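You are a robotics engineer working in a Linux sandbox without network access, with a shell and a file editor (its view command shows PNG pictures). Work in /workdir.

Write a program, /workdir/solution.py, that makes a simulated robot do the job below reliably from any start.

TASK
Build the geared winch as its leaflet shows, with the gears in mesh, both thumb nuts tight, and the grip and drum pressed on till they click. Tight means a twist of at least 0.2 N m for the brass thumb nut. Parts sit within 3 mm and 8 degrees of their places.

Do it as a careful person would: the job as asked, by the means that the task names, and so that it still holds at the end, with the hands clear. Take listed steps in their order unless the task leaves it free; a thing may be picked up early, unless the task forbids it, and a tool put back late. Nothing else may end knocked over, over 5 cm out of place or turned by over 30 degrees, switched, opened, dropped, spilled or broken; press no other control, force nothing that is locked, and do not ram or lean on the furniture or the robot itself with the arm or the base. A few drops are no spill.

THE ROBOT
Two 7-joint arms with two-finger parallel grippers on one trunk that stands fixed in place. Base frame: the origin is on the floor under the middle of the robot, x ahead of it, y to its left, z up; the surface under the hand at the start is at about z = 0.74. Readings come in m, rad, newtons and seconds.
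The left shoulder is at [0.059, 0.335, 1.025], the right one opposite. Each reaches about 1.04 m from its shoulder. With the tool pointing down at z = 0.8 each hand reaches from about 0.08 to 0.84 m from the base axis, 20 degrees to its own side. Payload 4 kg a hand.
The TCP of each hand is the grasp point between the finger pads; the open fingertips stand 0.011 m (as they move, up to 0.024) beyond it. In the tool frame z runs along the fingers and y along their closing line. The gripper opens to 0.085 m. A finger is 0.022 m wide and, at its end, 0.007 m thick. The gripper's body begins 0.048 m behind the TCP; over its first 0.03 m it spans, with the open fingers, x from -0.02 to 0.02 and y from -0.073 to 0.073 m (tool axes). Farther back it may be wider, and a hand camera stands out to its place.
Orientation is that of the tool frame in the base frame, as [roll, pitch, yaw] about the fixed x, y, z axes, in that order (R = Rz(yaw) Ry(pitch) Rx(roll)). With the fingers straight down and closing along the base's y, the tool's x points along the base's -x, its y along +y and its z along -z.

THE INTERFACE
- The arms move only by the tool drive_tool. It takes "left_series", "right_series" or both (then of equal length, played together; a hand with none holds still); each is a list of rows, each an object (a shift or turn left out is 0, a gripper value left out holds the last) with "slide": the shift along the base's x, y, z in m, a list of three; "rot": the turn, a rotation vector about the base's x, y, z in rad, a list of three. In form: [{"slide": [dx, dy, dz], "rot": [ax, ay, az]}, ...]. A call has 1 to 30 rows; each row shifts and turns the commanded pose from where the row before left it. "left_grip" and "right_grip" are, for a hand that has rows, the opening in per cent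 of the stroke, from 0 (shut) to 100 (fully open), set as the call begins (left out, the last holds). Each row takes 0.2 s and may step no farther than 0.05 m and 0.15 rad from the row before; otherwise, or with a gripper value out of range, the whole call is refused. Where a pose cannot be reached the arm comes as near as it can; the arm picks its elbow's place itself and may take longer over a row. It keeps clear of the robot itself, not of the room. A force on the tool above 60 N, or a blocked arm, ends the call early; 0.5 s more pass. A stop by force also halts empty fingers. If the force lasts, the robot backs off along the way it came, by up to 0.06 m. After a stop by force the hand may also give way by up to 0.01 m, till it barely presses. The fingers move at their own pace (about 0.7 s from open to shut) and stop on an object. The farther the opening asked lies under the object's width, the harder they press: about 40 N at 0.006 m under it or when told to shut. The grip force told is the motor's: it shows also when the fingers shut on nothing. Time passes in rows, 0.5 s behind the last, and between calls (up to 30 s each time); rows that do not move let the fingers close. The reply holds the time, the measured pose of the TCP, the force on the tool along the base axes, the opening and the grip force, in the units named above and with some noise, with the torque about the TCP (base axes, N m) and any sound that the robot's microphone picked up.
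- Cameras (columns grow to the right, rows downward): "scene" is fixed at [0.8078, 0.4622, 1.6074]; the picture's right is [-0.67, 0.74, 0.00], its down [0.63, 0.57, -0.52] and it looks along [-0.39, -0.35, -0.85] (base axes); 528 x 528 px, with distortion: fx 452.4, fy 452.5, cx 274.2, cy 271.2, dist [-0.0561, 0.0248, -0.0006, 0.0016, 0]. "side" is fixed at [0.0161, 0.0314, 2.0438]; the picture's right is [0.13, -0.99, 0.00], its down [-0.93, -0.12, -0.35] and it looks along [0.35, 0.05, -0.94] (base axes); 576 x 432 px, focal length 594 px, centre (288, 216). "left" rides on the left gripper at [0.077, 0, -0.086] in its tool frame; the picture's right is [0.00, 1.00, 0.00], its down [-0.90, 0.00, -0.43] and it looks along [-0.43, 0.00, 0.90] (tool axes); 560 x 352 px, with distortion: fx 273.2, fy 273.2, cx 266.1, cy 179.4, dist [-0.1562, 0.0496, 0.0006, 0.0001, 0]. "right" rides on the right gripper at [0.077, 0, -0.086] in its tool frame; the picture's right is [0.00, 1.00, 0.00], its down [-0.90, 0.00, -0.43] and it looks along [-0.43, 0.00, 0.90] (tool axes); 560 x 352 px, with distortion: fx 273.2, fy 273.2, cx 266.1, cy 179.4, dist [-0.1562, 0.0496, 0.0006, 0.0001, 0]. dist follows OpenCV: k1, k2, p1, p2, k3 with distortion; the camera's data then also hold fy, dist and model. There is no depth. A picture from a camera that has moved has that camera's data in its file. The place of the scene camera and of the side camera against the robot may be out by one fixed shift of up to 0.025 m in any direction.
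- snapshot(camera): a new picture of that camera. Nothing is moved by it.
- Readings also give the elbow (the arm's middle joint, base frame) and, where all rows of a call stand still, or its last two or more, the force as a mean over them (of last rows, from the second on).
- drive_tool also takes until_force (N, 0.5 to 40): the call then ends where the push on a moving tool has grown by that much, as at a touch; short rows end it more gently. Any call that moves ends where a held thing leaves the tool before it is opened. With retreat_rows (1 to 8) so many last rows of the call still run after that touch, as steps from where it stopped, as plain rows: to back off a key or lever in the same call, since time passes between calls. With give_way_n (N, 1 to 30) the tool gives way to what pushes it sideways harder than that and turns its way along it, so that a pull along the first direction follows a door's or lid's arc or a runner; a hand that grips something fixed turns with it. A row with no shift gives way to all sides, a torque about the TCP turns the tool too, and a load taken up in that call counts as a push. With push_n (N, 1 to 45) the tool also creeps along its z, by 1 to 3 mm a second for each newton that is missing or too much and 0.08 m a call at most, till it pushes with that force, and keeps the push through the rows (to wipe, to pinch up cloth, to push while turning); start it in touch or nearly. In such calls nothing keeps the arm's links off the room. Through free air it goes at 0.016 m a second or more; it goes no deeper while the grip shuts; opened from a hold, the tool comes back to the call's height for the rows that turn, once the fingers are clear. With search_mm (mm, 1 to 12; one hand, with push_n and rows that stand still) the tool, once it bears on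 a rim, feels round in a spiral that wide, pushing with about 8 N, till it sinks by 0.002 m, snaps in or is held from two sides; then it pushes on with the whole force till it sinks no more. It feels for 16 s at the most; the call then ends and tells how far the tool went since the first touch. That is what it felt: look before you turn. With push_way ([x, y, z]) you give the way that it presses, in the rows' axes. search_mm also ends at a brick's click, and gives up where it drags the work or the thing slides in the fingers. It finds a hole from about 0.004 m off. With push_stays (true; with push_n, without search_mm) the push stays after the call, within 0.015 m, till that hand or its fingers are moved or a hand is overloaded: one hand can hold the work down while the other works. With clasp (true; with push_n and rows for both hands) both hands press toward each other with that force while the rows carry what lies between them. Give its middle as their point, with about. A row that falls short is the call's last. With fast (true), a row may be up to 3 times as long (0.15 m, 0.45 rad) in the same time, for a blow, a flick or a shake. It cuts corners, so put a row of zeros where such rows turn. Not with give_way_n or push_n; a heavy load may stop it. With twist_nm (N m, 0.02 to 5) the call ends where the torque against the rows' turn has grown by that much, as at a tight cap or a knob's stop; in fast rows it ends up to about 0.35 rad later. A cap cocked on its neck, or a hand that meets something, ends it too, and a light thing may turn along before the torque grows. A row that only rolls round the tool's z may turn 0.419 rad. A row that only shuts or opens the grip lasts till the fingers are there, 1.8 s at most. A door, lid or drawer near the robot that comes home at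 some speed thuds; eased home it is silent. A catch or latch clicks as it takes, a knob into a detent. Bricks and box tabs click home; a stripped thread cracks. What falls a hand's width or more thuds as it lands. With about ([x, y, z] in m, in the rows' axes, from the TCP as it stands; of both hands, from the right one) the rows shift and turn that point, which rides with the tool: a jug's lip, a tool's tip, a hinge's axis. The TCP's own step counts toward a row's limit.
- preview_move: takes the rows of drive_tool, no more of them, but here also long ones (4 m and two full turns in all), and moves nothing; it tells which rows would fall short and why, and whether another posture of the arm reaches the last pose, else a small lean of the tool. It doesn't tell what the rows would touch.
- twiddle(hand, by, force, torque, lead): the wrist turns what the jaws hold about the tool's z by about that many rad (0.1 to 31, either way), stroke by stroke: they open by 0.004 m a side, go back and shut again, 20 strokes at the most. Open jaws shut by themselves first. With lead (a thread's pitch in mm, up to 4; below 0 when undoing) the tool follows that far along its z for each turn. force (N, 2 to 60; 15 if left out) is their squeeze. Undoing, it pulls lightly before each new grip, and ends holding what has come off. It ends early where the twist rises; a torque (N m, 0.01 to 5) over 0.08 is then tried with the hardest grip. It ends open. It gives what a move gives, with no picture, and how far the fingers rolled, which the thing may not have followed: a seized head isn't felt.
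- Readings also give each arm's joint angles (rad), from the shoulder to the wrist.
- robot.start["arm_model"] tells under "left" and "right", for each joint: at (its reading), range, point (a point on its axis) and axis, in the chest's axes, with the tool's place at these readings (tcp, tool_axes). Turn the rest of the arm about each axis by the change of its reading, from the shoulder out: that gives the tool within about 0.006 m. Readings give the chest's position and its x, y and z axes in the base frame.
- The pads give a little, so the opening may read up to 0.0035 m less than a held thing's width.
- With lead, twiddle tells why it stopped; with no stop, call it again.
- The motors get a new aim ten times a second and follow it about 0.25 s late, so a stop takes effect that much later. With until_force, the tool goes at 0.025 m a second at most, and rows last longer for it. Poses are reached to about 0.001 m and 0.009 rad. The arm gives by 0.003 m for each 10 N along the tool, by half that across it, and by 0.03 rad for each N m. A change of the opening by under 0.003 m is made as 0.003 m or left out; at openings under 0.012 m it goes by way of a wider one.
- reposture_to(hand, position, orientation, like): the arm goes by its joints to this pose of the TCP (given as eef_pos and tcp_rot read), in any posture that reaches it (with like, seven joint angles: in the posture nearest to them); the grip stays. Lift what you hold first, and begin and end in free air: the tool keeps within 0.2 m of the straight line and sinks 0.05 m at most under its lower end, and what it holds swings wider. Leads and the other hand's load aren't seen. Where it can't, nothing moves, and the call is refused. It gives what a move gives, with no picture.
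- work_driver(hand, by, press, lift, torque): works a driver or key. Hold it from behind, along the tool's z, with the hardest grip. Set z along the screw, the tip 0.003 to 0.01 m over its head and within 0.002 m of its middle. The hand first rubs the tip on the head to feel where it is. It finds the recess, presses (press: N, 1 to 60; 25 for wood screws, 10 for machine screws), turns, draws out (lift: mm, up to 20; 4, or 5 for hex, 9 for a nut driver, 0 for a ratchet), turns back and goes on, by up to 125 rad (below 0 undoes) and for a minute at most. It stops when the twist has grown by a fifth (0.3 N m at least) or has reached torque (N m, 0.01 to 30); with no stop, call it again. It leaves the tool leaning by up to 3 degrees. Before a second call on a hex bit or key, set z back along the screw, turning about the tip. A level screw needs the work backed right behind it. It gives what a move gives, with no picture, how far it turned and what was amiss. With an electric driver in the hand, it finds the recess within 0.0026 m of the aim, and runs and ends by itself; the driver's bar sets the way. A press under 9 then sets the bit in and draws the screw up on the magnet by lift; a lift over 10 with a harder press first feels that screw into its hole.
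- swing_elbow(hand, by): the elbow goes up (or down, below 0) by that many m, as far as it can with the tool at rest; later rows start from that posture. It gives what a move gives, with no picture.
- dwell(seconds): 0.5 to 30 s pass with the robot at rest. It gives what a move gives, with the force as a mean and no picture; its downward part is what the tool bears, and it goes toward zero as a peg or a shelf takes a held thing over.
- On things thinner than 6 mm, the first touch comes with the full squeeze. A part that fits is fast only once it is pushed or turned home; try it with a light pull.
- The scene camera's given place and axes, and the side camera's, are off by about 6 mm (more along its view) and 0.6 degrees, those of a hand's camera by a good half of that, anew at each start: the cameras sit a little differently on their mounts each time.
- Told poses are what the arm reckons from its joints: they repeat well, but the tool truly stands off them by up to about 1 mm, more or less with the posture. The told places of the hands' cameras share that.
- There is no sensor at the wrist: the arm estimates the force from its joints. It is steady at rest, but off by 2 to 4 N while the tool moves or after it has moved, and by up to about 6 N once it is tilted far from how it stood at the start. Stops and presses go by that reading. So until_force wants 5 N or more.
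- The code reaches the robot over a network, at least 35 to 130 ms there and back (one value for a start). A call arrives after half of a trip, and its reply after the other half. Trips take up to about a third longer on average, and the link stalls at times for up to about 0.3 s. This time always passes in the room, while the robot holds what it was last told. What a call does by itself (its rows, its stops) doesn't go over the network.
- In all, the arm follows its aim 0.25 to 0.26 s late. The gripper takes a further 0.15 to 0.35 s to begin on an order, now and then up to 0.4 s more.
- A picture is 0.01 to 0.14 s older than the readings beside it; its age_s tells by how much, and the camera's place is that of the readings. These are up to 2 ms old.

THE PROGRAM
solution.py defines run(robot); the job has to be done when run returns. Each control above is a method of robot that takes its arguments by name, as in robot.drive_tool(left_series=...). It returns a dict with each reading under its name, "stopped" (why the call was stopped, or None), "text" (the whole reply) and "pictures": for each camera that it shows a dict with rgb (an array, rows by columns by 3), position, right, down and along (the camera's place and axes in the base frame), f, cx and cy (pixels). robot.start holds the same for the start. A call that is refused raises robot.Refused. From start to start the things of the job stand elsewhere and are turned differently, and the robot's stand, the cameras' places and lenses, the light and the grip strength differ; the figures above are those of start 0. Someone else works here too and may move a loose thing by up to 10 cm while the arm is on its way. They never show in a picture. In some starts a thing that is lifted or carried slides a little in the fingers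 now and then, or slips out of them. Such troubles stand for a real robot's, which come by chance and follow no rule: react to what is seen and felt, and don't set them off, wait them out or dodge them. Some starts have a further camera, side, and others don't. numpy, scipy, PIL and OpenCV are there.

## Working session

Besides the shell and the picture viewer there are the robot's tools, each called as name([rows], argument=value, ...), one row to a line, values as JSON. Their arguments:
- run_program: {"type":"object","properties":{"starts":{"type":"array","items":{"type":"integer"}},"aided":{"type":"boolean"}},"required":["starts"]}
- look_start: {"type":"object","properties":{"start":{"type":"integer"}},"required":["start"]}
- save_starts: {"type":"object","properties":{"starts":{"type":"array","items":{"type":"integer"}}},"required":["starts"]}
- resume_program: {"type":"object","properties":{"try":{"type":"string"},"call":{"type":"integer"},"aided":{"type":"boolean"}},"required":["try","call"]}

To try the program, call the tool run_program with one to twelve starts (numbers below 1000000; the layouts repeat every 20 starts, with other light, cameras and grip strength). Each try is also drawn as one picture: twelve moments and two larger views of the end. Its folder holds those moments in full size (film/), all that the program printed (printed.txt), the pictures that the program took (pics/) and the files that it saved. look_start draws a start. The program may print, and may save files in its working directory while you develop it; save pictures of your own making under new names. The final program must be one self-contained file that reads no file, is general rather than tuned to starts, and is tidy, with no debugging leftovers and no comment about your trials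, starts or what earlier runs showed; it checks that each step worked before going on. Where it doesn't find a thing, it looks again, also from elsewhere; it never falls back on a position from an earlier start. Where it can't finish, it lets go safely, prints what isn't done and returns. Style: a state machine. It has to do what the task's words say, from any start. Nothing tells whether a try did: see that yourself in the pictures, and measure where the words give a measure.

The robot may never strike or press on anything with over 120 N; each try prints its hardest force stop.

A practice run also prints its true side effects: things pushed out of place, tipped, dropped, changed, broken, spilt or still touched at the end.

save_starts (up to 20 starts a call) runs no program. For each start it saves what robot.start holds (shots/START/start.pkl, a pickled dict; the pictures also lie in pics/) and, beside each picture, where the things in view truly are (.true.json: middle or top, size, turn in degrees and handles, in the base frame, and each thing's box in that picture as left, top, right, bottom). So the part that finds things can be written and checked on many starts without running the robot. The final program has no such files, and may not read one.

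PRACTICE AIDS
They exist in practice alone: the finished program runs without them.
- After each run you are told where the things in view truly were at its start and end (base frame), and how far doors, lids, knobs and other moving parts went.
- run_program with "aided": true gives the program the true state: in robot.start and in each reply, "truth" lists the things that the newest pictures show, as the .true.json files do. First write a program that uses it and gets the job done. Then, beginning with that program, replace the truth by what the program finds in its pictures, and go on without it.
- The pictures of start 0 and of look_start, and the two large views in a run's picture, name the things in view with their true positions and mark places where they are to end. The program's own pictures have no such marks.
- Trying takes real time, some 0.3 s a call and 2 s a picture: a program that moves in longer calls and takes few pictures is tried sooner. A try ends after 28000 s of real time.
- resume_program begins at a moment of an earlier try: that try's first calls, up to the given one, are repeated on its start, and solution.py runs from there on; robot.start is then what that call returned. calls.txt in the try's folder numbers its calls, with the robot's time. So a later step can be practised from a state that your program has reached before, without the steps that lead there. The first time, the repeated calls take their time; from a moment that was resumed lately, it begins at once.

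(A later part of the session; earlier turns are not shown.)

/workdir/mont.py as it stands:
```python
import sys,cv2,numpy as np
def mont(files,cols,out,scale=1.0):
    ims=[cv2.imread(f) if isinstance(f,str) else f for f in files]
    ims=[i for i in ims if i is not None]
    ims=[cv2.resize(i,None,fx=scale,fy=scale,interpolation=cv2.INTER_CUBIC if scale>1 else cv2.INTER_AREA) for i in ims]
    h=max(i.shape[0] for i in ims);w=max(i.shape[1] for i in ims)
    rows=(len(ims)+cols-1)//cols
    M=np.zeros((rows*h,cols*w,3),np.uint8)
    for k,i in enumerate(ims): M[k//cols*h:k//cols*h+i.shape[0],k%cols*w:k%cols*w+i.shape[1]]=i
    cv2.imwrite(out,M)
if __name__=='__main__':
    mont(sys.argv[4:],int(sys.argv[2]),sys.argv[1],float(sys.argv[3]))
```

run_program(starts=[0,4,9,10,11,12,16,1,2,6,15,17], aided=true)

```text
start 0: the program ran to its end; ended at 370 s after 215 calls; force stops 0; side effects: none; picture: runs/012_start0/film.png
truly, at the start (base frame, m): steel axle middle [0.41, 0.381, 0.768], turned -90.0 degrees; steel axle middle [0.41, 0.347, 0.768], turned -90.0 degrees; steel axle middle [0.41, 0.313, 0.768], turned -90.0 degrees; steel axle middle [0.41, 0.279, 0.768], turned -90.0 degrees; short spacer middle [0.439, 0.475, 0.753], turned 92.0 degrees; tall spacer middle [0.529, 0.305, 0.758], turned -94.0 degrees; red drive pinion middle [0.635, 0.001, 0.774], turned 75.0 degrees; green double gear middle [0.571, -0.133, 0.757], turned 103.0 degrees; blue double gear middle [0.428, -0.079, 0.757], turned -61.0 degrees; yellow output gear middle [0.501, -0.24, 0.765], turned -114.0 degrees; bridge pillar middle [0.724, 0.387, 0.754], turned 171.0 degrees; bridge pillar middle [0.648, 0.068, 0.763], turned 56.0 degrees; winch bridge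 middle [0.415, 0.115, 0.761], turned -90.0 degrees; brass thumb nut middle [0.372, 0.175, 0.755], turned 160.0 degrees; brass thumb nut middle [0.593, 0.287, 0.755], turned -178.0 degrees; red drive grip middle [0.409, -0.21, 0.757], turned 78.0 degrees
truly, at the end (base frame, m): steel axle middle [0.409, 0.381, 0.768], turned -90.0 degrees; steel axle middle [0.409, 0.347, 0.768], turned -90.0 degrees; steel axle middle [0.409, 0.313, 0.768], turned -90.0 degrees; steel axle middle [0.409, 0.279, 0.768], turned -64.0 degrees; short spacer middle [0.438, 0.475, 0.753], turned 92.0 degrees; tall spacer middle [0.528, 0.305, 0.758], turned -94.0 degrees; red drive pinion middle [0.634, 0.002, 0.774], turned 75.0 degrees; green double gear middle [0.57, -0.133, 0.757], turned 103.0 degrees; blue double gear middle [0.427, -0.079, 0.757], turned -60.0 degrees; yellow output gear middle [0.501, -0.24, 0.765], turned -114.0 degrees; bridge pillar middle [0.724, 0.387, 0.754], turned 171.0 degrees; bridge pillar middle [0.647, 0.069, 0.763], turned 56.0 degrees; winch bridge middle [0.414, 0.115, 0.761], turned -90.0 degrees; brass thumb nut middle [0.371, 0.175, 0.755], turned 160.0 degrees; brass thumb nut middle [0.592, 0.287, 0.755], turned -178.0 degrees; red drive grip middle [0.409, -0.21, 0.757], turned 78.0 degrees
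113 INSPECT: the axle sits too high
124 LOWER: the axle does not go down
164 INSPECT: the axle sits too high
175 LOWER: the axle does not go down
180 LOWER: the axle does not go down
185 LOWER: the axle does not go down
190 LOWER: the axle does not go down
195 LOWER: the axle does not go down
200 LOWER: the axle does not go down
205 LOWER: the axle does not go down
210 LOWER: the axle does not go down
215 Not done: axle, axle, axle, axle, short spacer, tall spacer, red pinion, green double gear, blue double gear, yellow output gear, pillar, pillar, bridge, thumb nut, thumb nut, red grip, drum

start 4: the program ran to its end; ended at 497 s after 278 calls; force stops 0; side effects: none; picture: runs/012_start4/film.png
truly, at the start (base frame, m): steel axle middle [0.51, 0.331, 0.768], turned -90.0 degrees; steel axle middle [0.51, 0.297, 0.768], turned -90.0 degrees; steel axle middle [0.51, 0.263, 0.768], turned -90.0 degrees; steel axle middle [0.51, 0.229, 0.768], turned -90.0 degrees; short spacer middle [0.423, 0.388, 0.744], turned 37.0 degrees; tall spacer middle [0.568, 0.212, 0.758], turned 173.0 degrees; red drive pinion middle [0.73, -0.059, 0.774], turned -16.0 degrees; green double gear middle [0.764, -0.203, 0.755], turned -53.0 degrees; blue double gear middle [0.594, -0.243, 0.757], turned -114.0 degrees; yellow output gear middle [0.489, -0.26, 0.765], turned 152.0 degrees; bridge pillar middle [0.774, 0.055, 0.749], turned 89.0 degrees; bridge pillar middle [0.754, 0.161, 0.763], turned 18.0 degrees; winch bridge middle [0.515, 0.065, 0.761], turned -90.0 degrees; brass thumb nut middle [0.575, 0.457, 0.748], turned 74.0 degrees; brass thumb nut middle [0.787, 0.362, 0.746], turned -35.0 degrees; red drive grip middle [0.466, -0.052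, 0.757], turned 0.0 degrees
truly, at the end (base frame, m): steel axle middle [0.508, 0.331, 0.768], turned -90.0 degrees; steel axle middle [0.508, 0.297, 0.768], turned -90.0 degrees; steel axle middle [0.508, 0.229, 0.768], turned 90.0 degrees; steel axle middle [0.643, 0.121, 0.771], turned 100.0 degrees; short spacer middle [0.423, 0.388, 0.744], turned 37.0 degrees; tall spacer middle [0.567, 0.212, 0.758], turned 173.0 degrees; red drive pinion middle [0.729, -0.058, 0.774], turned -15.0 degrees; green double gear middle [0.764, -0.202, 0.755], turned -53.0 degrees; blue double gear middle [0.594, -0.243, 0.757], turned -114.0 degrees; yellow output gear middle [0.489, -0.26, 0.765], turned 152.0 degrees; bridge pillar middle [0.774, 0.055, 0.749], turned 89.0 degrees; bridge pillar middle [0.753, 0.162, 0.763], turned 18.0 degrees; winch bridge middle [0.514, 0.065, 0.761], turned -90.0 degrees; brass thumb nut middle [0.574, 0.457, 0.748], turned 72.0 degrees; brass thumb nut middle [0.787, 0.362, 0.746], turned -35.0 degrees; red drive grip middle [0.465, -0.052, 0.757], turned 0.0 degrees
114 INSPECT: the axle sits too high
125 LOWER: the axle does not go down
130 LOWER: the axle does not go down
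135 LOWER: the axle does not go down
140 LOWER: the axle does not go down
211 INSPECT: the axle sits too high
222 LOWER: the axle does not go down
227 LOWER: the axle does not go down
235 LOWER: the axle does not go down
240 LOWER: the axle does not go down
245 LOWER: the axle does not go down
250 LOWER: the axle does not go down
258 LOWER: the axle does not go down
263 LOWER: the axle does not go down
268 LOWER: the axle does not go down
273 LOWER: the axle does not go down
278 Not done: axle, axle, axle, short spacer, tall spacer, red pinion, green double gear, blue double gear, yellow output gear, pillar, pillar, bridge, thumb nut, thumb nut, red grip, drum

start 9: the program ran to its end; ended at 292 s after 178 calls; force stops 0; side effects: none; picture: runs/012_start9/film.png
truly, at the start (base frame, m): steel axle middle [0.36, 0.181, 0.768], turned -90.0 degrees; steel axle middle [0.36, 0.147, 0.768], turned -90.0 degrees; steel axle middle [0.36, 0.113, 0.768], turned -90.0 degrees; steel axle middle [0.36, 0.079, 0.768], turned -90.0 degrees; short spacer middle [0.305, 0.236, 0.753], turned 33.0 degrees; tall spacer middle [0.503, 0.254, 0.758], turned 11.0 degrees; red drive pinion middle [0.573, -0.123, 0.774], turned 36.0 degrees; green double gear middle [0.518, -0.37, 0.757], turned -49.0 degrees; blue double gear middle [0.333, -0.38, 0.757], turned -35.0 degrees; yellow output gear middle [0.288, -0.118, 0.764], turned 32.0 degrees; bridge pillar middle [0.574, 0.093, 0.763], turned -132.0 degrees; bridge pillar middle [0.527, 0.311, 0.749], turned 1.0 degrees; winch bridge middle [0.365, -0.085, 0.761], turned -90.0 degrees; brass thumb nut middle [0.285, 0.162, 0.749], turned -24.0 degrees; brass thumb nut middle [0.525, 0.138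, 0.755], turned -121.0 degrees; red drive grip middle [0.417, 0.009, 0.757], turned -108.0 degrees
truly, at the end (base frame, m): steel axle middle [0.36, 0.181, 0.768], turned -90.0 degrees; steel axle middle [0.36, 0.147, 0.768], turned -90.0 degrees; steel axle middle [0.36, 0.113, 0.768], turned -90.0 degrees; steel axle middle [0.36, 0.079, 0.768], turned -84.0 degrees; short spacer middle [0.305, 0.236, 0.753], turned 33.0 degrees; tall spacer middle [0.503, 0.254, 0.758], turned 11.0 degrees; red drive pinion middle [0.573, -0.123, 0.774], turned 36.0 degrees; green double gear middle [0.518, -0.37, 0.757], turned -49.0 degrees; blue double gear middle [0.333, -0.38, 0.757], turned -35.0 degrees; yellow output gear middle [0.288, -0.118, 0.764], turned 32.0 degrees; bridge pillar middle [0.574, 0.093, 0.763], turned -132.0 degrees; bridge pillar middle [0.527, 0.311, 0.749], turned 1.0 degrees; winch bridge middle [0.365, -0.085, 0.761], turned -90.0 degrees; brass thumb nut middle [0.285, 0.162, 0.749], turned -24.0 degrees; brass thumb nut middle [0.525, 0.138, 0.755], turned -121.0 degrees; red drive grip middle [0.417, 0.009, 0.757], turned -108.0 degrees
117 INSPECT: the axle sits too high
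128 LOWER: the axle does not go down
133 LOWER: the axle does not go down
138 LOWER: the axle does not go down
143 LOWER: the axle does not go down
148 LOWER: the axle does not go down
153 LOWER: the axle does not go down
158 LOWER: the axle does not go down
163 LOWER: the axle does not go down
168 LOWER: the axle does not go down
173 LOWER: the axle does not go down
178 Not done: axle, axle, axle, axle, short spacer, tall spacer, red pinion, green double gear, blue double gear, yellow output gear, pillar, pillar, bridge, thumb nut, thumb nut, red grip, drum

start 10: the program ran to its end; ended at 298 s after 178 calls; force stops 0; side effects: none; picture: runs/012_start10/film.png
truly, at the start (base frame, m): steel axle middle [0.41, 0.181, 0.768], turned -90.0 degrees; steel axle middle [0.41, 0.147, 0.768], turned -90.0 degrees; steel axle middle [0.41, 0.113, 0.768], turned -90.0 degrees; steel axle middle [0.41, 0.079, 0.768], turned -90.0 degrees; short spacer middle [0.367, 0.022, 0.753], turned -21.0 degrees; tall spacer middle [0.539, 0.261, 0.758], turned 67.0 degrees; red drive pinion middle [0.633, -0.164, 0.774], turned -60.0 degrees; green double gear middle [0.592, -0.439, 0.757], turned 163.0 degrees; blue double gear middle [0.377, -0.279, 0.757], turned -109.0 degrees; yellow output gear middle [0.472, -0.299, 0.765], turned -46.0 degrees; bridge pillar middle [0.674, 0.18, 0.749], turned 82.0 degrees; bridge pillar middle [0.619, 0.309, 0.754], turned -47.0 degrees; winch bridge middle [0.415, -0.085, 0.761], turned -90.0 degrees; brass thumb nut middle [0.472, 0.263, 0.755], turned 167.0 degrees; brass thumb nut middle [0.652, 0.257, 0.755], turned 28.0 degrees; red drive grip middle [0.527, -0.418, 0.757], turned -110.0 degrees
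truly, at the end (base frame, m): steel axle middle [0.409, 0.181, 0.768], turned -90.0 degrees; steel axle middle [0.409, 0.147, 0.768], turned -90.0 degrees; steel axle middle [0.409, 0.113, 0.768], turned -90.0 degrees; steel axle middle [0.409, 0.079, 0.768], turned -100.0 degrees; short spacer middle [0.367, 0.022, 0.753], turned -21.0 degrees; tall spacer middle [0.538, 0.261, 0.758], turned 67.0 degrees; red drive pinion middle [0.633, -0.164, 0.774], turned -60.0 degrees; green double gear middle [0.592, -0.439, 0.757], turned 163.0 degrees; blue double gear middle [0.377, -0.279, 0.757], turned -109.0 degrees; yellow output gear middle [0.472, -0.299, 0.765], turned -46.0 degrees; bridge pillar middle [0.674, 0.18, 0.749], turned 82.0 degrees; bridge pillar middle [0.619, 0.309, 0.754], turned -47.0 degrees; winch bridge middle [0.415, -0.085, 0.761], turned -90.0 degrees; brass thumb nut middle [0.471, 0.263, 0.755], turned 167.0 degrees; brass thumb nut middle [0.651, 0.257, 0.755], turned 28.0 degrees; red drive grip middle [0.527, -0.418, 0.757], turned -110.0 degrees
114 INSPECT: the axle sits too high
128 LOWER: the axle does not go down
133 LOWER: the axle does not go down
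138 LOWER: the axle does not go down
143 LOWER: the axle does not go down
148 LOWER: the axle does not go down
153 LOWER: the axle does not go down
158 LOWER: the axle does not go down
163 LOWER: the axle does not go down
168 LOWER: the axle does not go down
173 LOWER: the axle does not go down
178 Not done: axle, axle, axle, axle, short spacer, tall spacer, red pinion, green double gear, blue double gear, yellow output gear, pillar, pillar, bridge, thumb nut, thumb nut, red grip, drum

start 11: the program ran to its end; ended at 309 s after 181 calls; force stops 0; side effects: none; picture: runs/012_start11/film.png
truly, at the start (base frame, m): steel axle middle [0.31, 0.181, 0.768], turned -90.0 degrees; steel axle middle [0.31, 0.147, 0.768], turned -90.0 degrees; steel axle middle [0.31, 0.113, 0.768], turned -90.0 degrees; steel axle middle [0.31, 0.079, 0.768], turned -90.0 degrees; short spacer middle [0.411, 0.219, 0.753], turned -158.0 degrees; tall spacer middle [0.343, 0.101, 0.758], turned -14.0 degrees; red drive pinion middle [0.516, -0.223, 0.774], turned 94.0 degrees; green double gear middle [0.61, -0.368, 0.748], turned -10.0 degrees; blue double gear middle [0.381, -0.266, 0.757], turned 25.0 degrees; yellow output gear middle [0.226, -0.08, 0.761], turned -47.0 degrees; bridge pillar middle [0.5, 0.136, 0.763], turned -153.0 degrees; bridge pillar middle [0.532, 0.065, 0.763], turned -151.0 degrees; winch bridge middle [0.315, -0.085, 0.761], turned -90.0 degrees; brass thumb nut middle [0.397, 0.308, 0.752], turned -179.0 degrees; brass thumb nut middle [0.516, 0.192, 0.755], turned 149.0 degrees; red drive grip middle [0.454, -0.32, 0.757], turned 121.0 degrees
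truly, at the end (base frame, m): steel axle middle [0.31, 0.181, 0.768], turned -90.0 degrees; steel axle middle [0.31, 0.147, 0.768], turned -90.0 degrees; steel axle middle [0.31, 0.113, 0.768], turned -90.0 degrees; steel axle middle [0.352, 0.016, 0.753], turned -49.0 degrees; short spacer middle [0.411, 0.219, 0.753], turned -158.0 degrees; tall spacer middle [0.343, 0.101, 0.758], turned -14.0 degrees; red drive pinion middle [0.516, -0.223, 0.774], turned 94.0 degrees; green double gear middle [0.61, -0.368, 0.748], turned -10.0 degrees; blue double gear middle [0.381, -0.266, 0.757], turned 25.0 degrees; yellow output gear middle [0.226, -0.08, 0.761], turned -47.0 degrees; bridge pillar middle [0.5, 0.136, 0.763], turned -153.0 degrees; bridge pillar middle [0.532, 0.065, 0.763], turned -151.0 degrees; winch bridge middle [0.315, -0.085, 0.761], turned -90.0 degrees; brass thumb nut middle [0.397, 0.308, 0.752], turned -179.0 degrees; brass thumb nut middle [0.516, 0.192, 0.755], turned 149.0 degrees; red drive grip middle [0.454, -0.32, 0.757], turned 121.0 degrees
117 INSPECT: the axle sits too high
131 LOWER: the axle does not go down
136 LOWER: the axle does not go down
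141 LOWER: the axle does not go down
146 LOWER: the axle does not go down
151 LOWER: the axle does not go down
156 LOWER: the axle does not go down
161 LOWER: the axle does not go down
166 LOWER: the axle does not go down
171 LOWER: the axle does not go down
176 LOWER: the axle does not go down
181 Not done: axle, axle, axle, axle, short spacer, tall spacer, red pinion, green double gear, blue double gear, yellow output gear, pillar, pillar, bridge, thumb nut, thumb nut, red grip, drum

start 12: the program ran to its end; ended at 286 s after 179 calls; force stops 0; side effects: none; picture: runs/012_start12/film.png
truly, at the start (base frame, m): steel axle middle [0.46, 0.181, 0.768], turned -90.0 degrees; steel axle middle [0.46, 0.147, 0.768], turned -90.0 degrees; steel axle middle [0.46, 0.113, 0.768], turned -90.0 degrees; steel axle middle [0.46, 0.079, 0.768], turned -90.0 degrees; short spacer middle [0.503, 0.31, 0.748], turned 180.0 degrees; tall spacer middle [0.403, 0.247, 0.758], turned 131.0 degrees; red drive pinion middle [0.673, -0.199, 0.774], turned 82.0 degrees; green double gear middle [0.722, -0.375, 0.754], turned -115.0 degrees; blue double gear middle [0.387, -0.288, 0.755], turned -95.0 degrees; yellow output gear middle [0.379, -0.387, 0.761], turned -125.0 degrees; bridge pillar middle [0.679, 0.127, 0.763], turned 74.0 degrees; bridge pillar middle [0.667, -0.069, 0.763], turned -31.0 degrees; winch bridge middle [0.465, -0.085, 0.761], turned -90.0 degrees; brass thumb nut middle [0.398, 0.075, 0.755], turned -135.0 degrees; brass thumb nut middle [0.7, 0.177, 0.755], turned -147.0 degrees; red drive grip middle [0.41, -0.019, 0.757], turned 19.0 degrees
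truly, at the end (base frame, m): steel axle middle [0.459, 0.181, 0.768], turned -90.0 degrees; steel axle middle [0.459, 0.147, 0.768], turned -90.0 degrees; steel axle middle [0.465, 0.094, 0.767], turned -21.0 degrees; short spacer middle [0.503, 0.31, 0.748], turned 180.0 degrees; tall spacer middle [0.402, 0.247, 0.758], turned 131.0 degrees; red drive pinion middle [0.673, -0.199, 0.774], turned 82.0 degrees; green double gear middle [0.722, -0.375, 0.754], turned -115.0 degrees; blue double gear middle [0.386, -0.288, 0.755], turned -95.0 degrees; yellow output gear middle [0.378, -0.387, 0.761], turned -125.0 degrees; bridge pillar middle [0.679, 0.127, 0.763], turned 74.0 degrees; bridge pillar middle [0.667, -0.069, 0.763], turned -31.0 degrees; winch bridge middle [0.465, -0.085, 0.761], turned -90.0 degrees; brass thumb nut middle [0.398, 0.075, 0.755], turned -135.0 degrees; brass thumb nut middle [0.699, 0.177, 0.755], turned -147.0 degrees; red drive grip middle [0.41, -0.019, 0.757], turned 19.0 degrees; yellow winding drum middle [0.399, -0.155, 0.76], turned -168.0 degrees
115 INSPECT: the axle sits too high
129 LOWER: the axle does not go down
134 LOWER: the axle does not go down
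139 LOWER: the axle does not go down
144 LOWER: the axle does not go down
149 LOWER: the axle does not go down
154 LOWER: the axle does not go down
159 LOWER: the axle does not go down
164 LOWER: the axle does not go down
169 LOWER: the axle does not go down
174 LOWER: the axle does not go down
179 Not done: axle, axle, axle, axle, short spacer, tall spacer, red pinion, green double gear, blue double gear, yellow output gear, pillar, pillar, bridge, thumb nut, thumb nut, red grip, drum

start 16: the program ran to its end; ended at 877 s after 252 calls; force stops 0; side effects: none; picture: runs/012_start16/film.png
truly, at the start (base frame, m): steel axle middle [0.31, 0.281, 0.768], turned -90.0 degrees; steel axle middle [0.31, 0.247, 0.768], turned -90.0 degrees; steel axle middle [0.31, 0.213, 0.768], turned -90.0 degrees; steel axle middle [0.31, 0.179, 0.768], turned -90.0 degrees; short spacer middle [0.231, 0.291, 0.748], turned 94.0 degrees; tall spacer middle [0.364, 0.049, 0.758], turned 153.0 degrees; red drive pinion middle [0.493, -0.299, 0.774], turned 8.0 degrees; green double gear middle [0.576, -0.296, 0.753], turned 28.0 degrees; blue double gear middle [0.247, 0.006, 0.757], turned 152.0 degrees; yellow output gear middle [0.411, -0.3, 0.765], turned 93.0 degrees; bridge pillar middle [0.532, 0.241, 0.763], turned -55.0 degrees; bridge pillar middle [0.55, 0.147, 0.763], turned 116.0 degrees; winch bridge middle [0.315, 0.015, 0.761], turned -90.0 degrees; brass thumb nut middle [0.238, 0.161, 0.751], turned 140.0 degrees; brass thumb nut middle [0.497, 0.173, 0.755], turned -51.0 degrees; red drive grip middle [0.355, -0.173, 0.757], turned 59.0 degrees
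truly, at the end (base frame, m): steel axle middle [0.31, 0.281, 0.768], turned -90.0 degrees; steel axle middle [0.31, 0.247, 0.768], turned -90.0 degrees; steel axle middle [0.31, 0.213, 0.768], turned -90.0 degrees; steel axle middle [0.445, 0.071, 0.771], turned -89.0 degrees; short spacer middle [0.231, 0.291, 0.748], turned 94.0 degrees; tall spacer middle [0.364, 0.049, 0.758], turned 153.0 degrees; red drive pinion middle [0.493, -0.299, 0.774], turned 8.0 degrees; green double gear middle [0.576, -0.296, 0.753], turned 28.0 degrees; blue double gear middle [0.247, 0.006, 0.757], turned 152.0 degrees; yellow output gear middle [0.411, -0.3, 0.765], turned 93.0 degrees; bridge pillar middle [0.532, 0.241, 0.763], turned -55.0 degrees; bridge pillar middle [0.55, 0.147, 0.763], turned 116.0 degrees; winch bridge middle [0.315, 0.015, 0.761], turned -90.0 degrees; brass thumb nut middle [0.238, 0.161, 0.751], turned 140.0 degrees; brass thumb nut middle [0.497, 0.173, 0.755], turned -51.0 degrees; red drive grip middle [0.355, -0.173, 0.757], turned 59.0 degrees
119 INSPECT: the axle is not on its seat
169 PICK: there is no way to take the axle
185 PICK: there is no way to take the axle
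193 PICK: there is no way to take the axle
201 PICK: there is no way to take the axle
209 PICK: there is no way to take the axle
217 PICK: there is no way to take the axle
225 PICK: there is no way to take the axle
233 PICK: there is no way to take the axle
241 PICK: there is no way to take the axle
249 PICK: there is no way to take the axle
252 Not done: axle, axle, axle, axle, short spacer, tall spacer, red pinion, green double gear, blue double gear, yellow output gear, pillar, pillar, bridge, thumb nut, thumb nut, red grip, drum

start 1: the program ran to its end; ended at 314 s after 182 calls; force stops 0; side effects: none; picture: runs/012_start1/film.png
truly, at the start (base frame, m): steel axle middle [0.36, 0.281, 0.768], turned -90.0 degrees; steel axle middle [0.36, 0.247, 0.768], turned -90.0 degrees; steel axle middle [0.36, 0.213, 0.768], turned -90.0 degrees; steel axle middle [0.36, 0.179, 0.768], turned -90.0 degrees; short spacer middle [0.429, 0.373, 0.753], turned 165.0 degrees; tall spacer middle [0.282, 0.331, 0.749], turned 83.0 degrees; red drive pinion middle [0.562, -0.331, 0.774], turned 18.0 degrees; green double gear middle [0.565, -0.148, 0.757], turned -23.0 degrees; blue double gear middle [0.365, -0.15, 0.757], turned 62.0 degrees; yellow output gear middle [0.283, -0.258, 0.762], turned 6.0 degrees; bridge pillar middle [0.524, 0.254, 0.763], turned 41.0 degrees; bridge pillar middle [0.585, 0.237, 0.763], turned 132.0 degrees; winch bridge middle [0.365, 0.015, 0.761], turned -90.0 degrees; brass thumb nut middle [0.302, 0.087, 0.755], turned 122.0 degrees; brass thumb nut middle [0.62, 0.32, 0.746], turned 131.0 degrees; red drive grip middle [0.458, -0.331, 0.757], turned -57.0 degrees
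truly, at the end (base frame, m): steel axle middle [0.359, 0.281, 0.768], turned -90.0 degrees; steel axle middle [0.359, 0.247, 0.768], turned -90.0 degrees; steel axle middle [0.359, 0.213, 0.768], turned -90.0 degrees; steel axle middle [0.359, 0.183, 0.777], turned 102.0 degrees; short spacer middle [0.428, 0.373, 0.753], turned 165.0 degrees; tall spacer middle [0.282, 0.331, 0.749], turned 83.0 degrees; red drive pinion middle [0.562, -0.331, 0.774], turned 18.0 degrees; green double gear middle [0.564, -0.148, 0.757], turned -23.0 degrees; blue double gear middle [0.364, -0.15, 0.757], turned 62.0 degrees; yellow output gear middle [0.282, -0.258, 0.762], turned 6.0 degrees; bridge pillar middle [0.523, 0.254, 0.763], turned 41.0 degrees; bridge pillar middle [0.584, 0.237, 0.763], turned 132.0 degrees; winch bridge middle [0.364, 0.015, 0.761], turned -90.0 degrees; brass thumb nut middle [0.301, 0.087, 0.755], turned 122.0 degrees; brass thumb nut middle [0.62, 0.32, 0.746], turned 131.0 degrees; red drive grip middle [0.458, -0.331, 0.757], turned -57.0 degrees
116 INSPECT: the axle sits too high
130 LOWER: the axle does not go down
135 LOWER: the axle does not go down
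140 LOWER: the axle does not go down
145 LOWER: the axle does not go down
150 LOWER: the axle does not go down
155 LOWER: the axle does not go down
160 LOWER: the axle does not go down
165 LOWER: the axle does not go down
170 LOWER: the axle does not go down
177 LOWER: the axle does not go down
182 Not done: axle, axle, axle, axle, short spacer, tall spacer, red pinion, green double gear, blue double gear, yellow output gear, pillar, pillar, bridge, thumb nut, thumb nut, red grip, drum

start 2: the program ran to its end; ended at 295 s after 178 calls; force stops 0; side effects: none; picture: runs/012_start2/film.png
truly, at the start (base frame, m): steel axle middle [0.51, 0.231, 0.768], turned -90.0 degrees; steel axle middle [0.51, 0.197, 0.768], turned -90.0 degrees; steel axle middle [0.51, 0.163, 0.768], turned -90.0 degrees; steel axle middle [0.51, 0.129, 0.768], turned -90.0 degrees; short spacer middle [0.431, 0.207, 0.744], turned -162.0 degrees; tall spacer middle [0.466, 0.032, 0.758], turned -11.0 degrees; red drive pinion middle [0.751, -0.216, 0.774], turned 41.0 degrees; green double gear middle [0.745, -0.331, 0.757], turned 2.0 degrees; blue double gear middle [0.542, -0.22, 0.757], turned -116.0 degrees; yellow output gear middle [0.43, -0.131, 0.762], turned 168.0 degrees; bridge pillar middle [0.721, 0.235, 0.763], turned -179.0 degrees; bridge pillar middle [0.723, 0.32, 0.763], turned -144.0 degrees; winch bridge middle [0.515, -0.035, 0.761], turned -90.0 degrees; brass thumb nut middle [0.613, 0.145, 0.755], turned -171.0 degrees; brass thumb nut middle [0.68, 0.151, 0.755], turned -22.0 degrees; red drive grip middle [0.488, -0.358, 0.757], turned 1.0 degrees
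truly, at the end (base frame, m): steel axle middle [0.508, 0.231, 0.768], turned -90.0 degrees; steel axle middle [0.509, 0.197, 0.768], turned -90.0 degrees; steel axle middle [0.509, 0.163, 0.768], turned -90.0 degrees; steel axle middle [0.507, 0.125, 0.777], turned -86.0 degrees; short spacer middle [0.431, 0.207, 0.744], turned -162.0 degrees; tall spacer middle [0.465, 0.032, 0.758], turned -11.0 degrees; red drive pinion middle [0.75, -0.216, 0.774], turned 41.0 degrees; green double gear middle [0.744, -0.331, 0.757], turned 2.0 degrees; blue double gear middle [0.541, -0.22, 0.757], turned -116.0 degrees; yellow output gear middle [0.429, -0.131, 0.762], turned 168.0 degrees; bridge pillar middle [0.719, 0.235, 0.763], turned -179.0 degrees; bridge pillar middle [0.721, 0.32, 0.763], turned -144.0 degrees; winch bridge middle [0.514, -0.035, 0.761], turned -90.0 degrees; brass thumb nut middle [0.612, 0.145, 0.755], turned -171.0 degrees; brass thumb nut middle [0.679, 0.151, 0.755], turned -22.0 degrees; red drive grip middle [0.487, -0.358, 0.757], turned 1.0 degrees
114 INSPECT: the axle sits too high
128 LOWER: the axle does not go down
133 LOWER: the axle does not go down
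138 LOWER: the axle does not go down
143 LOWER: the axle does not go down
148 LOWER: the axle does not go down
153 LOWER: the axle does not go down
158 LOWER: the axle does not go down
163 LOWER: the axle does not go down
168 LOWER: the axle does not go down
173 LOWER: the axle does not go down
178 Not done: axle, axle, axle, axle, short spacer, tall spacer, red pinion, green double gear, blue double gear, yellow output gear, pillar, pillar, bridge, thumb nut, thumb nut, red grip, drum

start 6: the program ran to its end; ended at 458 s after 262 calls; force stops 0; side effects: none; picture: runs/012_start6/film.png
truly, at the start (base frame, m): steel axle middle [0.46, 0.331, 0.768], turned -90.0 degrees; steel axle middle [0.46, 0.297, 0.768], turned -90.0 degrees; steel axle middle [0.46, 0.263, 0.768], turned -90.0 degrees; steel axle middle [0.46, 0.229, 0.768], turned -90.0 degrees; short spacer middle [0.592, 0.297, 0.753], turned 51.0 degrees; tall spacer middle [0.426, 0.055, 0.758], turned -41.0 degrees; red drive pinion middle [0.644, -0.258, 0.774], turned 57.0 degrees; green double gear middle [0.679, -0.132, 0.757], turned 87.0 degrees; blue double gear middle [0.585, -0.137, 0.757], turned -36.0 degrees; yellow output gear middle [0.487, -0.27, 0.765], turned -46.0 degrees; bridge pillar middle [0.644, 0.456, 0.754], turned 36.0 degrees; bridge pillar middle [0.665, 0.283, 0.763], turned -70.0 degrees; winch bridge middle [0.465, 0.065, 0.761], turned -90.0 degrees; brass thumb nut middle [0.594, 0.363, 0.755], turned 77.0 degrees; brass thumb nut middle [0.7, 0.205, 0.755], turned 77.0 degrees; red drive grip middle [0.389, -0.161, 0.755], turned 60.0 degrees
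truly, at the end (base frame, m): steel axle middle [0.459, 0.331, 0.768], turned -90.0 degrees; steel axle middle [0.459, 0.297, 0.768], turned -90.0 degrees; steel axle middle [0.459, 0.263, 0.768], turned -90.0 degrees; steel axle middle [0.459, 0.23, 0.768], turned -76.0 degrees; short spacer middle [0.591, 0.297, 0.753], turned 51.0 degrees; tall spacer middle [0.426, 0.055, 0.758], turned -41.0 degrees; red drive pinion middle [0.644, -0.257, 0.774], turned 57.0 degrees; green double gear middle [0.679, -0.131, 0.757], turned 87.0 degrees; blue double gear middle [0.585, -0.137, 0.757], turned -36.0 degrees; yellow output gear middle [0.487, -0.27, 0.765], turned -46.0 degrees; bridge pillar middle [0.644, 0.456, 0.754], turned 36.0 degrees; bridge pillar middle [0.664, 0.284, 0.763], turned -70.0 degrees; winch bridge middle [0.465, 0.065, 0.761], turned -90.0 degrees; brass thumb nut middle [0.593, 0.363, 0.755], turned 77.0 degrees; brass thumb nut middle [0.699, 0.206, 0.755], turned 77.0 degrees; red drive grip middle [0.388, -0.161, 0.754], turned 59.0 degrees
114 INSPECT: the axle sits too high
128 LOWER: the axle does not go down
133 LOWER: the axle does not go down
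173 INSPECT: the axle sits too high
186 LOWER: the axle does not go down
191 LOWER: the axle does not go down
196 LOWER: the axle does not go down
236 INSPECT: the axle sits too high
247 LOWER: the axle does not go down
252 LOWER: the axle does not go down
257 LOWER: the axle does not go down
262 Not done: axle, axle, axle, axle, short spacer, tall spacer, red pinion, green double gear, blue double gear, yellow output gear, pillar, pillar, bridge, thumb nut, thumb nut, red grip, drum

start 15: the program ran to its end; ended at 368 s after 209 calls; force stops 0; side effects: none; picture: runs/012_start15/film.png
truly, at the start (base frame, m): steel axle middle [0.41, 0.281, 0.768], turned -90.0 degrees; steel axle middle [0.41, 0.247, 0.768], turned -90.0 degrees; steel axle middle [0.41, 0.213, 0.768], turned -90.0 degrees; steel axle middle [0.41, 0.179, 0.768], turned -90.0 degrees; short spacer middle [0.362, 0.243, 0.753], turned 115.0 degrees; tall spacer middle [0.445, 0.241, 0.758], turned -170.0 degrees; red drive pinion middle [0.622, 0.127, 0.774], turned -2.0 degrees; green double gear middle [0.639, -0.108, 0.757], turned -109.0 degrees; blue double gear middle [0.336, 0.083, 0.755], turned 83.0 degrees; yellow output gear middle [0.418, -0.311, 0.765], turned 107.0 degrees; bridge pillar middle [0.652, 0.376, 0.763], turned 0.0 degrees; bridge pillar middle [0.638, 0.277, 0.763], turned 176.0 degrees; winch bridge middle [0.415, 0.015, 0.761], turned -90.0 degrees; brass thumb nut middle [0.531, 0.403, 0.751], turned 25.0 degrees; brass thumb nut middle [0.706, 0.298, 0.746], turned 118.0 degrees; red drive grip middle [0.428, -0.195, 0.757], turned -117.0 degrees
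truly, at the end (base frame, m): steel axle middle [0.41, 0.281, 0.768], turned -90.0 degrees; steel axle middle [0.41, 0.247, 0.768], turned -90.0 degrees; steel axle middle [0.41, 0.179, 0.768], turned 91.0 degrees; steel axle middle [0.544, 0.07, 0.771], turned 92.0 degrees; short spacer middle [0.362, 0.243, 0.753], turned 115.0 degrees; tall spacer middle [0.445, 0.241, 0.758], turned -170.0 degrees; red drive pinion middle [0.622, 0.127, 0.774], turned -2.0 degrees; green double gear middle [0.639, -0.108, 0.757], turned -109.0 degrees; blue double gear middle [0.335, 0.083, 0.755], turned 83.0 degrees; yellow output gear middle [0.418, -0.311, 0.765], turned 107.0 degrees; bridge pillar middle [0.652, 0.377, 0.763], turned 0.0 degrees; bridge pillar middle [0.638, 0.277, 0.763], turned 176.0 degrees; winch bridge middle [0.415, 0.015, 0.761], turned -90.0 degrees; brass thumb nut middle [0.531, 0.403, 0.751], turned 27.0 degrees; brass thumb nut middle [0.706, 0.298, 0.746], turned 118.0 degrees; red drive grip middle [0.428, -0.195, 0.757], turned -116.0 degrees
146 INSPECT: the axle sits too high
159 LOWER: the axle does not go down
164 LOWER: the axle does not go down
169 LOWER: the axle does not go down
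174 LOWER: the axle does not go down
179 LOWER: the axle does not go down
184 LOWER: the axle does not go down
189 LOWER: the axle does not go down
194 LOWER: the axle does not go down
199 LOWER: the axle does not go down
204 LOWER: the axle does not go down
209 Not done: axle, axle, axle, short spacer, tall spacer, red pinion, green double gear, blue double gear, yellow output gear, pillar, pillar, bridge, thumb nut, thumb nut, red grip, drum

start 17: the program ran to its end; ended at 617 s after 271 calls; force stops 0; side effects: none; picture: runs/012_start17/film.png
truly, at the start (base frame, m): steel axle middle [0.36, 0.381, 0.768], turned -90.0 degrees; steel axle middle [0.36, 0.347, 0.768], turned -90.0 degrees; steel axle middle [0.36, 0.313, 0.768], turned -90.0 degrees; steel axle middle [0.36, 0.279, 0.768], turned -90.0 degrees; short spacer middle [0.4, 0.357, 0.753], turned 163.0 degrees; tall spacer middle [0.324, 0.347, 0.758], turned 155.0 degrees; red drive pinion middle [0.518, -0.219, 0.774], turned 126.0 degrees; green double gear middle [0.518, -0.064, 0.757], turned 97.0 degrees; blue double gear middle [0.426, -0.177, 0.757], turned -140.0 degrees; yellow output gear middle [0.331, -0.208, 0.765], turned -74.0 degrees; bridge pillar middle [0.531, 0.41, 0.763], turned 15.0 degrees; bridge pillar middle [0.57, 0.3, 0.763], turned -65.0 degrees; winch bridge middle [0.365, 0.115, 0.761], turned -90.0 degrees; brass thumb nut middle [0.481, 0.358, 0.755], turned 31.0 degrees; brass thumb nut middle [0.58, 0.431, 0.755], turned -164.0 degrees; red drive grip middle [0.286, 0.063, 0.754], turned -92.0 degrees
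truly, at the end (base frame, m): steel axle middle [0.36, 0.381, 0.768], turned -90.0 degrees; steel axle middle [0.36, 0.347, 0.768], turned -90.0 degrees; steel axle middle [0.36, 0.313, 0.768], turned -90.0 degrees; steel axle middle [0.495, 0.171, 0.771], turned -83.0 degrees; short spacer middle [0.4, 0.357, 0.753], turned 163.0 degrees; tall spacer middle [0.324, 0.347, 0.758], turned 155.0 degrees; red drive pinion middle [0.518, -0.219, 0.774], turned 126.0 degrees; green double gear middle [0.518, -0.064, 0.757], turned 97.0 degrees; blue double gear middle [0.426, -0.177, 0.757], turned -140.0 degrees; yellow output gear middle [0.331, -0.208, 0.765], turned -74.0 degrees; bridge pillar middle [0.531, 0.41, 0.763], turned 15.0 degrees; bridge pillar middle [0.57, 0.3, 0.763], turned -65.0 degrees; winch bridge middle [0.365, 0.115, 0.761], turned -90.0 degrees; brass thumb nut middle [0.481, 0.358, 0.755], turned 31.0 degrees; brass thumb nut middle [0.58, 0.431, 0.755], turned -164.0 degrees; red drive grip middle [0.286, 0.063, 0.754], turned -91.0 degrees
117 INSPECT: the axle sits too high
128 LOWER: the axle does not go down
133 LOWER: the axle does not go down
138 LOWER: the axle does not go down
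143 LOWER: the axle does not go down
148 LOWER: the axle does not go down
188 INSPECT: the axle is not on its seat
237 PICK: there is no way to take the axle
253 PICK: there is no way to take the axle
261 PICK: there is no way to take the axle
269 PICK: there is no way to take the axle
271 Not done: axle, axle, axle, axle, short spacer, tall spacer, red pinion, green double gear, blue double gear, yellow output gear, pillar, pillar, bridge, thumb nut, thumb nut, red grip, drum
```

```bash
cd /workdir; ls runs/012_start9; cat runs/012_start9/log.txt | cut -c1-260 | head -70; grep -h find_on_peg runs/012_*/log.txt | cut -c1-200; cat dv.py
```

```text
calls.txt
film
film.png
log.txt
pics
printed.txt
shots0.pkl
solution.py
    calibrate 0.1s 7 views [ 1.4 -0.2  4.5  0.7 -7.   3.6] [495.1 -85.  762.6] hd -2.6 rms 0.11
    calibrate 0.1s 7 views [ 1.2 -0.9 -6.4 -0.2  2.1 -1.4] [494.9 -85.6 761.7] hd -2.4 rms 0.29
56 SURVEY 0 axle t96 real63
    find_leaflet 0.4s [681.1 -51.7 740. ] 15
    likeliest 0.0s short  [305. 236.]; tall s [503. 254.]; red pi [ 573. -124.]; green  [ 518. -371.]; blue d [ 333. -380.]; yellow [ 296. -118.]; pillar [574.  92.]; pillar [527. 312.]; thumb  [525. 138.]; thumb  [283. 162.]; red gr [417.   9.]; drum [ 509. -
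88 LOCATE 0 axle t148 real138
    identify 0.1s axle 2 views 0.51 [360.3  79.8 768. ] tilt 0 hd -0.1 err [0.3 0.8 0. ] tilt 0
    plan 0.1s left lean 0 tip [ 0.  0. 21.] open 20 cost 0.24 tooltilt 0
   99 drive l t176 [360.6  79.9 793.7] F [-2.4  0.1  0. ] w8.0 left_=0 
    find_in_hand 0.0s 0.26 d [0.4 0.  0. ] [ 0. -0.  0.] | was [495.3 -30.2 836.6] tilt 0 hd 0.1 err [ 0.3  0.8 -0.4] tilt 0
   105 drive l t186 [495.1 -30.1 807.5] F [ 0.2  0.3 -0.4] w8.0 until=8 stopped in row 5 (left hand): FELT
   106 drive l t190 [494.7 -29.1 796.7] F [ 1.4 -0.2 -0.3] w8.0 push_=10 searc=4 stopped in row 5 (left hand): it sank and bears again, or is held from two sides the left tool went since the first touch: [-0.001, 0.0011, -0.0109]
    lower end [-0.5  0.8  0. ] drop 0
    find_on_peg 0.1s 0.43 d [ 0.1 -0.3  9.9] [494.8 -29.6 780.5] tilt 0 hd -0.1 err [0.8 0.4 9.5] tilt 0
!! 117 INSPECT: the axle sits too high
117 RECOVER 0 axle t208 real209
    plan 0.0s left lean 0 tip [ 0.  0. 15.] open 20 cost 0.04 tooltilt 0
   123 drive l t218 [494.7 -29.4 800.5] F [-0.3  0.2 -0.3] w8.0 left_=0 
    find_in_hand 0.0s 0.20 d [0.1 0.  0. ] [ 0. -0. -0.] | was [495.3 -30.4 836.7] tilt 0 hd -0.1 err [0.3 0.6 9.7] tilt 0
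   128 drive l t224 [495.2 -30.4 811.3] F [1.1 0.7 0.8] w8.0 until=8 stopped in row 12 (left hand): FELT
!! 128 LOWER: the axle does not go down
128 RECOVER 0 axle t224 real228
    find_in_hand 0.0s 0.30 d [-0.8  0.1 -0. ] [ 0.  0. -0.] | was [360.5  79.1 835.7] tilt 0 hd -0.1 err [0.5 1.1 9.7] tilt 0
   133 drive l t232 [360.2  79.3 810.3] F [ 0.6  0.8 -0.7] w8.0 until=8 stopped in row 12 (left hand): FELT
!! 133 LOWER: the axle does not go down
133 RECOVER 0 axle t232 real240
    find_in_hand 0.0s 0.26 d [-0.7 -0.  -0. ] [ 0. -0. -0.] | was [360.2  79.3 835.9] tilt 0 hd -0.1 err [0.2 1.3 9.9] tilt 0
   138 drive l t239 [360.7  79.1 811.1] F [-1.1  0.6  1.8] w8.0 until=8 stopped in row 12 (left hand): FELT
!! 138 LOWER: the axle does not go down
138 RECOVER 0 axle t239 real249
    find_in_hand 0.0s 0.24 d [-0.7 -0.  -0. ] [ 0.  0. -0.] | was [360.6  79.3 836.3] tilt 0 hd -0.1 err [0.6 1.3 9.3] tilt 0
   143 drive l t245 [360.3  79.2 810.6] F [-0.8  1.2  0.8] w8.0 until=8 stopped in row 12 (left hand): FELT
!! 143 LOWER: the axle does not go down
143 RECOVER 0 axle t245 real259
    find_in_hand 0.0s 0.30 d [-0.6 -0.  -0. ] [ 0.  0. -0.] | was [360.5  79.1 836.1] tilt 0 hd -0.1 err [0.5 1.1 9.1] tilt 0
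   148 drive l t252 [360.5  78.9 810.8] F [-0.8 -0.1 -0.7] w8.0 until=8 stopped in row 12 (left hand): FELT
!! 148 LOWER: the axle does not go down
148 RECOVER 0 axle t252 real268
    find_in_hand 0.0s 0.27 d [-0.8  0.  -0. ] [ 0.  0. -0.] | was [360.6  78.8 835.8] tilt 0 hd -0.1 err [0.6 0.8 8.8] tilt 0
   153 drive l t258 [359.9  79.2 810.5] F [-0.6  2.3 -0.1] w8.0 until=8 stopped in row 12 (left hand): FELT
!! 153 LOWER: the axle does not go down
153 RECOVER 0 axle t258 real278
    find_in_hand 0.0s 0.30 d [-0.7  0.  -0. ] [ 0.  0. -0.] | was [360.2  79.2 835.9] tilt 0 hd -0.1 err [0.2 1.2 8.9] tilt 0
   158 drive l t264 [360.3  79.  810.6] F [ 0.1  1.1 -1.7] w8.0 until=8 stopped in row 12 (left hand): FELT
!! 158 LOWER: the axle does not go down
158 RECOVER 0 axle t264 real288
    find_in_hand 0.0s 0.27 d [-0.7 -0.1 -0. ] [-0. -0.  0.] | was [360.3  79.  836.1] tilt 0 hd -0.1 err [0.3 1.  9.1] tilt 0
   163 drive l t271 [360.2  79.1 810.5] F [-0.5  0.5  0.7] w8.0 until=8 stopped in row 12 (left hand): FELT
!! 163 LOWER: the axle does not go down
163 RECOVER 0 axle t271 real297
    find_in_hand 0.0s 0.27 d [-0.7  0.  -0. ] [ 0.  0. -0.] | was [360.1  79.2 835.9] tilt 0 hd -0.1 err [0.1 1.2 8.9] tilt 0
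   168 drive l t277 [360.   79.1 810.5] F [-0.9  1.1  0.8] w8.0 until=8 stopped in row 12 (left hand): FELT
!! 168 LOWER: the axle does not go down
168 RECOVER 0 axle t277 real307
    find_in_hand 0.0s 0.24 d [0.2 0.1 0. ] [ 0. -0.  0.] | was [360.5  79.1 836.3] tilt 0 hd -0.1 err [0.5 1.1 9.3] tilt 0
   173 drive l t283 [360.   79.1 810.4] F [-0.6  0.3 -1.5] w8.0 until=8 stopped in row 12 (left hand): FELT
!! 173 LOWER: the axle does not go down
173 FINISH 0 axle t283 real316
   174 drive l t284 [360.   79.1 810.4] F [-0.6  0.6 -1. ] w8.0 until=8 stopped in row 2 (left hand): FELT
!! 178 Not done: axle, axle, axle, axle, short spacer, tall spacer, red pinion, green double gear, blue double gear, yellow output gear, pillar, pillar, bridge, thumb nut, thumb nut, red grip, drum
    find_on_peg 0.1s 0.53 d [ 0.  -0.   9.9] [544.  169.4 781.5] tilt 0 hd -0.6 err [-1.  -0.6 10.5] tilt 0
    find_on_peg 0.0s 0.37 d [ 0.9 -1.   9.8] [543.  171.3 781.5] tilt 0 hd -0.4 err [ 0.   0.3 10.5] tilt 0
    find_on_peg 0.1s 0.34 d [-0.9  0.9  8.7] [494.1  70.8 779.3] tilt 0 hd 179.9 err [-0.9 -0.2  8.3] tilt 0
    find_on_peg 0.1s 0.47 d [0.9 0.7 9.3] [545.7 -29.7 781.7] tilt 0 hd -0.1 err [ 0.7  0.3 10.7] tilt 0
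    find_on_peg 0.1s 0.43 d [-0.  -0.1  9.8] [444.9 -29.9 780.9] tilt 0 hd -179.9 err [-0.1  0.1  9.9] tilt 0
    find_on_peg 0.1s 0.42 d [ 0.9 -0.1 10.8] [596.1 -29.6 781.9] tilt 0 hd 0.1 err [ 1.1  0.4 10.9] tilt 0
    find_on_peg 0.1s 0.50 d [-0.6  0.2 -0.9] [544.7  69.7 770.6] tilt 0 hd -179.7 err [-0.3 -0.3 -0.4] tilt 0
    find_on_peg 0.1s 0.39 d [-0.1  0.1  8. ] [544.5  33.6 779.5] tilt 0 hd 180.0 err [-0.5 -0.4  8.5] tilt 0
    find_on_peg 0.1s 0.17 d [ 0.8 -0.9  9.8] [446.3  71.5 780.4] tilt 0 hd 0.1 err [1.3 0.5 9.4] tilt 0
    find_on_peg 0.1s 0.45 d [ 0.1 -0.2  9.9] [496.2 171.  781. ] tilt 0 hd 0.4 err [ 1.2  0.  10. ] tilt 0
    find_on_peg 0.1s 0.24 d [ 0.  -0.9 10.3] [495.6 172.2 781.4] tilt 0 hd 0.1 err [ 0.6  1.2 10.4] tilt 0
    find_on_peg 0.1s 0.39 d [-0.7 -1.   9.3] [644.9  19.5 780.3] tilt 0 hd -0.1 err [-1.1 -0.5  9.3] tilt 0
    find_on_peg 0.1s 0.46 d [ 0.   0.9 10.2] [644.9 119.9 781. ] tilt 0 hd 180.0 err [ 0.9 -0.1 10. ] tilt 0
    find_on_peg 0.0s 0.52 d [ 0.1 -1.  -0.7] [644.5 120.2 770. ] tilt 0 hd -180.0 err [ 0.5  0.2 -1. ] tilt 0
    find_on_peg 0.1s 0.37 d [ 0.1  0.9 11. ] [644.7  83.4 781.8] tilt 0 hd 179.9 err [ 0.7 -0.6 10.8] tilt 0
    find_on_peg 0.1s 0.40 d [ 0.1 -1.   9.1] [594.5 119.2 780.4] tilt 0 hd 0.1 err [0.5 0.2 9.4] tilt 0
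    find_on_peg 0.1s 0.38 d [ 0.1 -0.2  9. ] [595.1 119.7 780.3] tilt 0 hd -0.2 err [ 0.1 -0.3  9.3] tilt 0
    find_on_peg 0.1s 0.42 d [ 0.1 -0.9  9.9] [595.1 119.5 781.1] tilt 0 hd -0.3 err [ 0.1 -0.5 10.1] tilt 0
    find_on_peg 0.1s 0.43 d [ 0.1 -0.3  9.9] [494.8 -29.6 780.5] tilt 0 hd -0.1 err [0.8 0.4 9.5] tilt 0
import glob,pickle,sys
for f in sorted(glob.glob('/workdir/src/[0-8]*.py')): exec(compile(open(f).read(),f,'exec'))
from mont import mont
np.set_printoptions(precision=3,suppress=True,linewidth=200)
def mkview(s,mount):
    R=Rotation.from_euler('xyz',s['rot']).as_matrix()
    v=View(s['pic'],mount,np.array(s['pos'])+R@[0.077,0,-0.086]); v.shot=s; return v
def ortho(v,c,half,res,grid=10,U=(0,-1,0),W=(-1,0,0)):
    a=np.arange(-half[0],half[0],res); b=np.arange(-half[1],half[1],res)
    A,B=np.meshgrid(a,b); X=np.array(c)+A[...,None]*MM*np.array(U)+B[...,None]*MM*np.array(W)
    px=v.project(X); o=cv2.remap(v.rgb,px.astype(np.float32),None,cv2.INTER_CUBIC).clip(0,255)[...,::-1].astype(np.uint8).copy()
    for g in np.arange(-600,600,grid):
      for h in np.arange(-600,600,grid):
        if abs(g)<half[0] and abs(h)<half[1]: cv2.circle(o,(int(round((g+half[0])/res)),int(round((h+half[1])/res))),1,(255,0,255) if g and h else (255,255,0),-1)
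    return o
def overlay(v,items,c,half=50,scale=4):
    px=v.project(np.array(c)); 
    A=np.array([[scale,0,(half-px[0])*scale],[0,scale,(half-px[1])*scale]])
    o=cv2.warpAffine(v.rgb,A,(int(2*half*scale),)*2,flags=cv2.INTER_CUBIC).clip(0,255)[...,::-1].astype(np.uint8).copy()
    for sh,po in items:
        for p in edges_in(v,sh,po)[1]:
            q=A@[p[0],p[1],1]; cv2.circle(o,(int(q[0]*16),int(q[1]*16)),14,(255,0,255) ,-1,cv2.LINE_AA,4)
    return o
TT=pickle.load(open('/workdir/truth.pkl','rb')); CAL=pickle.load(open('/workdir/cal.pkl','rb'))
STARTS=[22,24,26,27,28,29,30,31,32,35,36,37]
def load(s):
    S=pickle.load(open(glob.glob('/workdir/runs/00[56]_start%d/shots.pkl'%s)[0],'rb'))
    V=[mkview(q,CAL[s,q['hand']][0]) for q in S]
    P=Pose((CAL[s,'left'][1]+CAL[s,'right'][1])/2*[1,1,0]+UP*PLATE_Z)
    for v in V: allow_for_board(v,P)
    return V,P

KN={'short spacer':SHORT_SPACER,'tall spacer':TALL_SPACER,'red drive pinion':PINION,'green double gear':GREEN_GEAR,'blue double gear':BLUE_GEAR,'yellow output gear':OUTPUT_GEAR,'bridge pillar':PILLAR,'brass thumb nut':NUT,'red drive grip':GRIP,'yellow winding drum':DRUM,'steel axle':AXLE}
def mid(k,p): return p.apply(UP*k.shape.height/2)
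```

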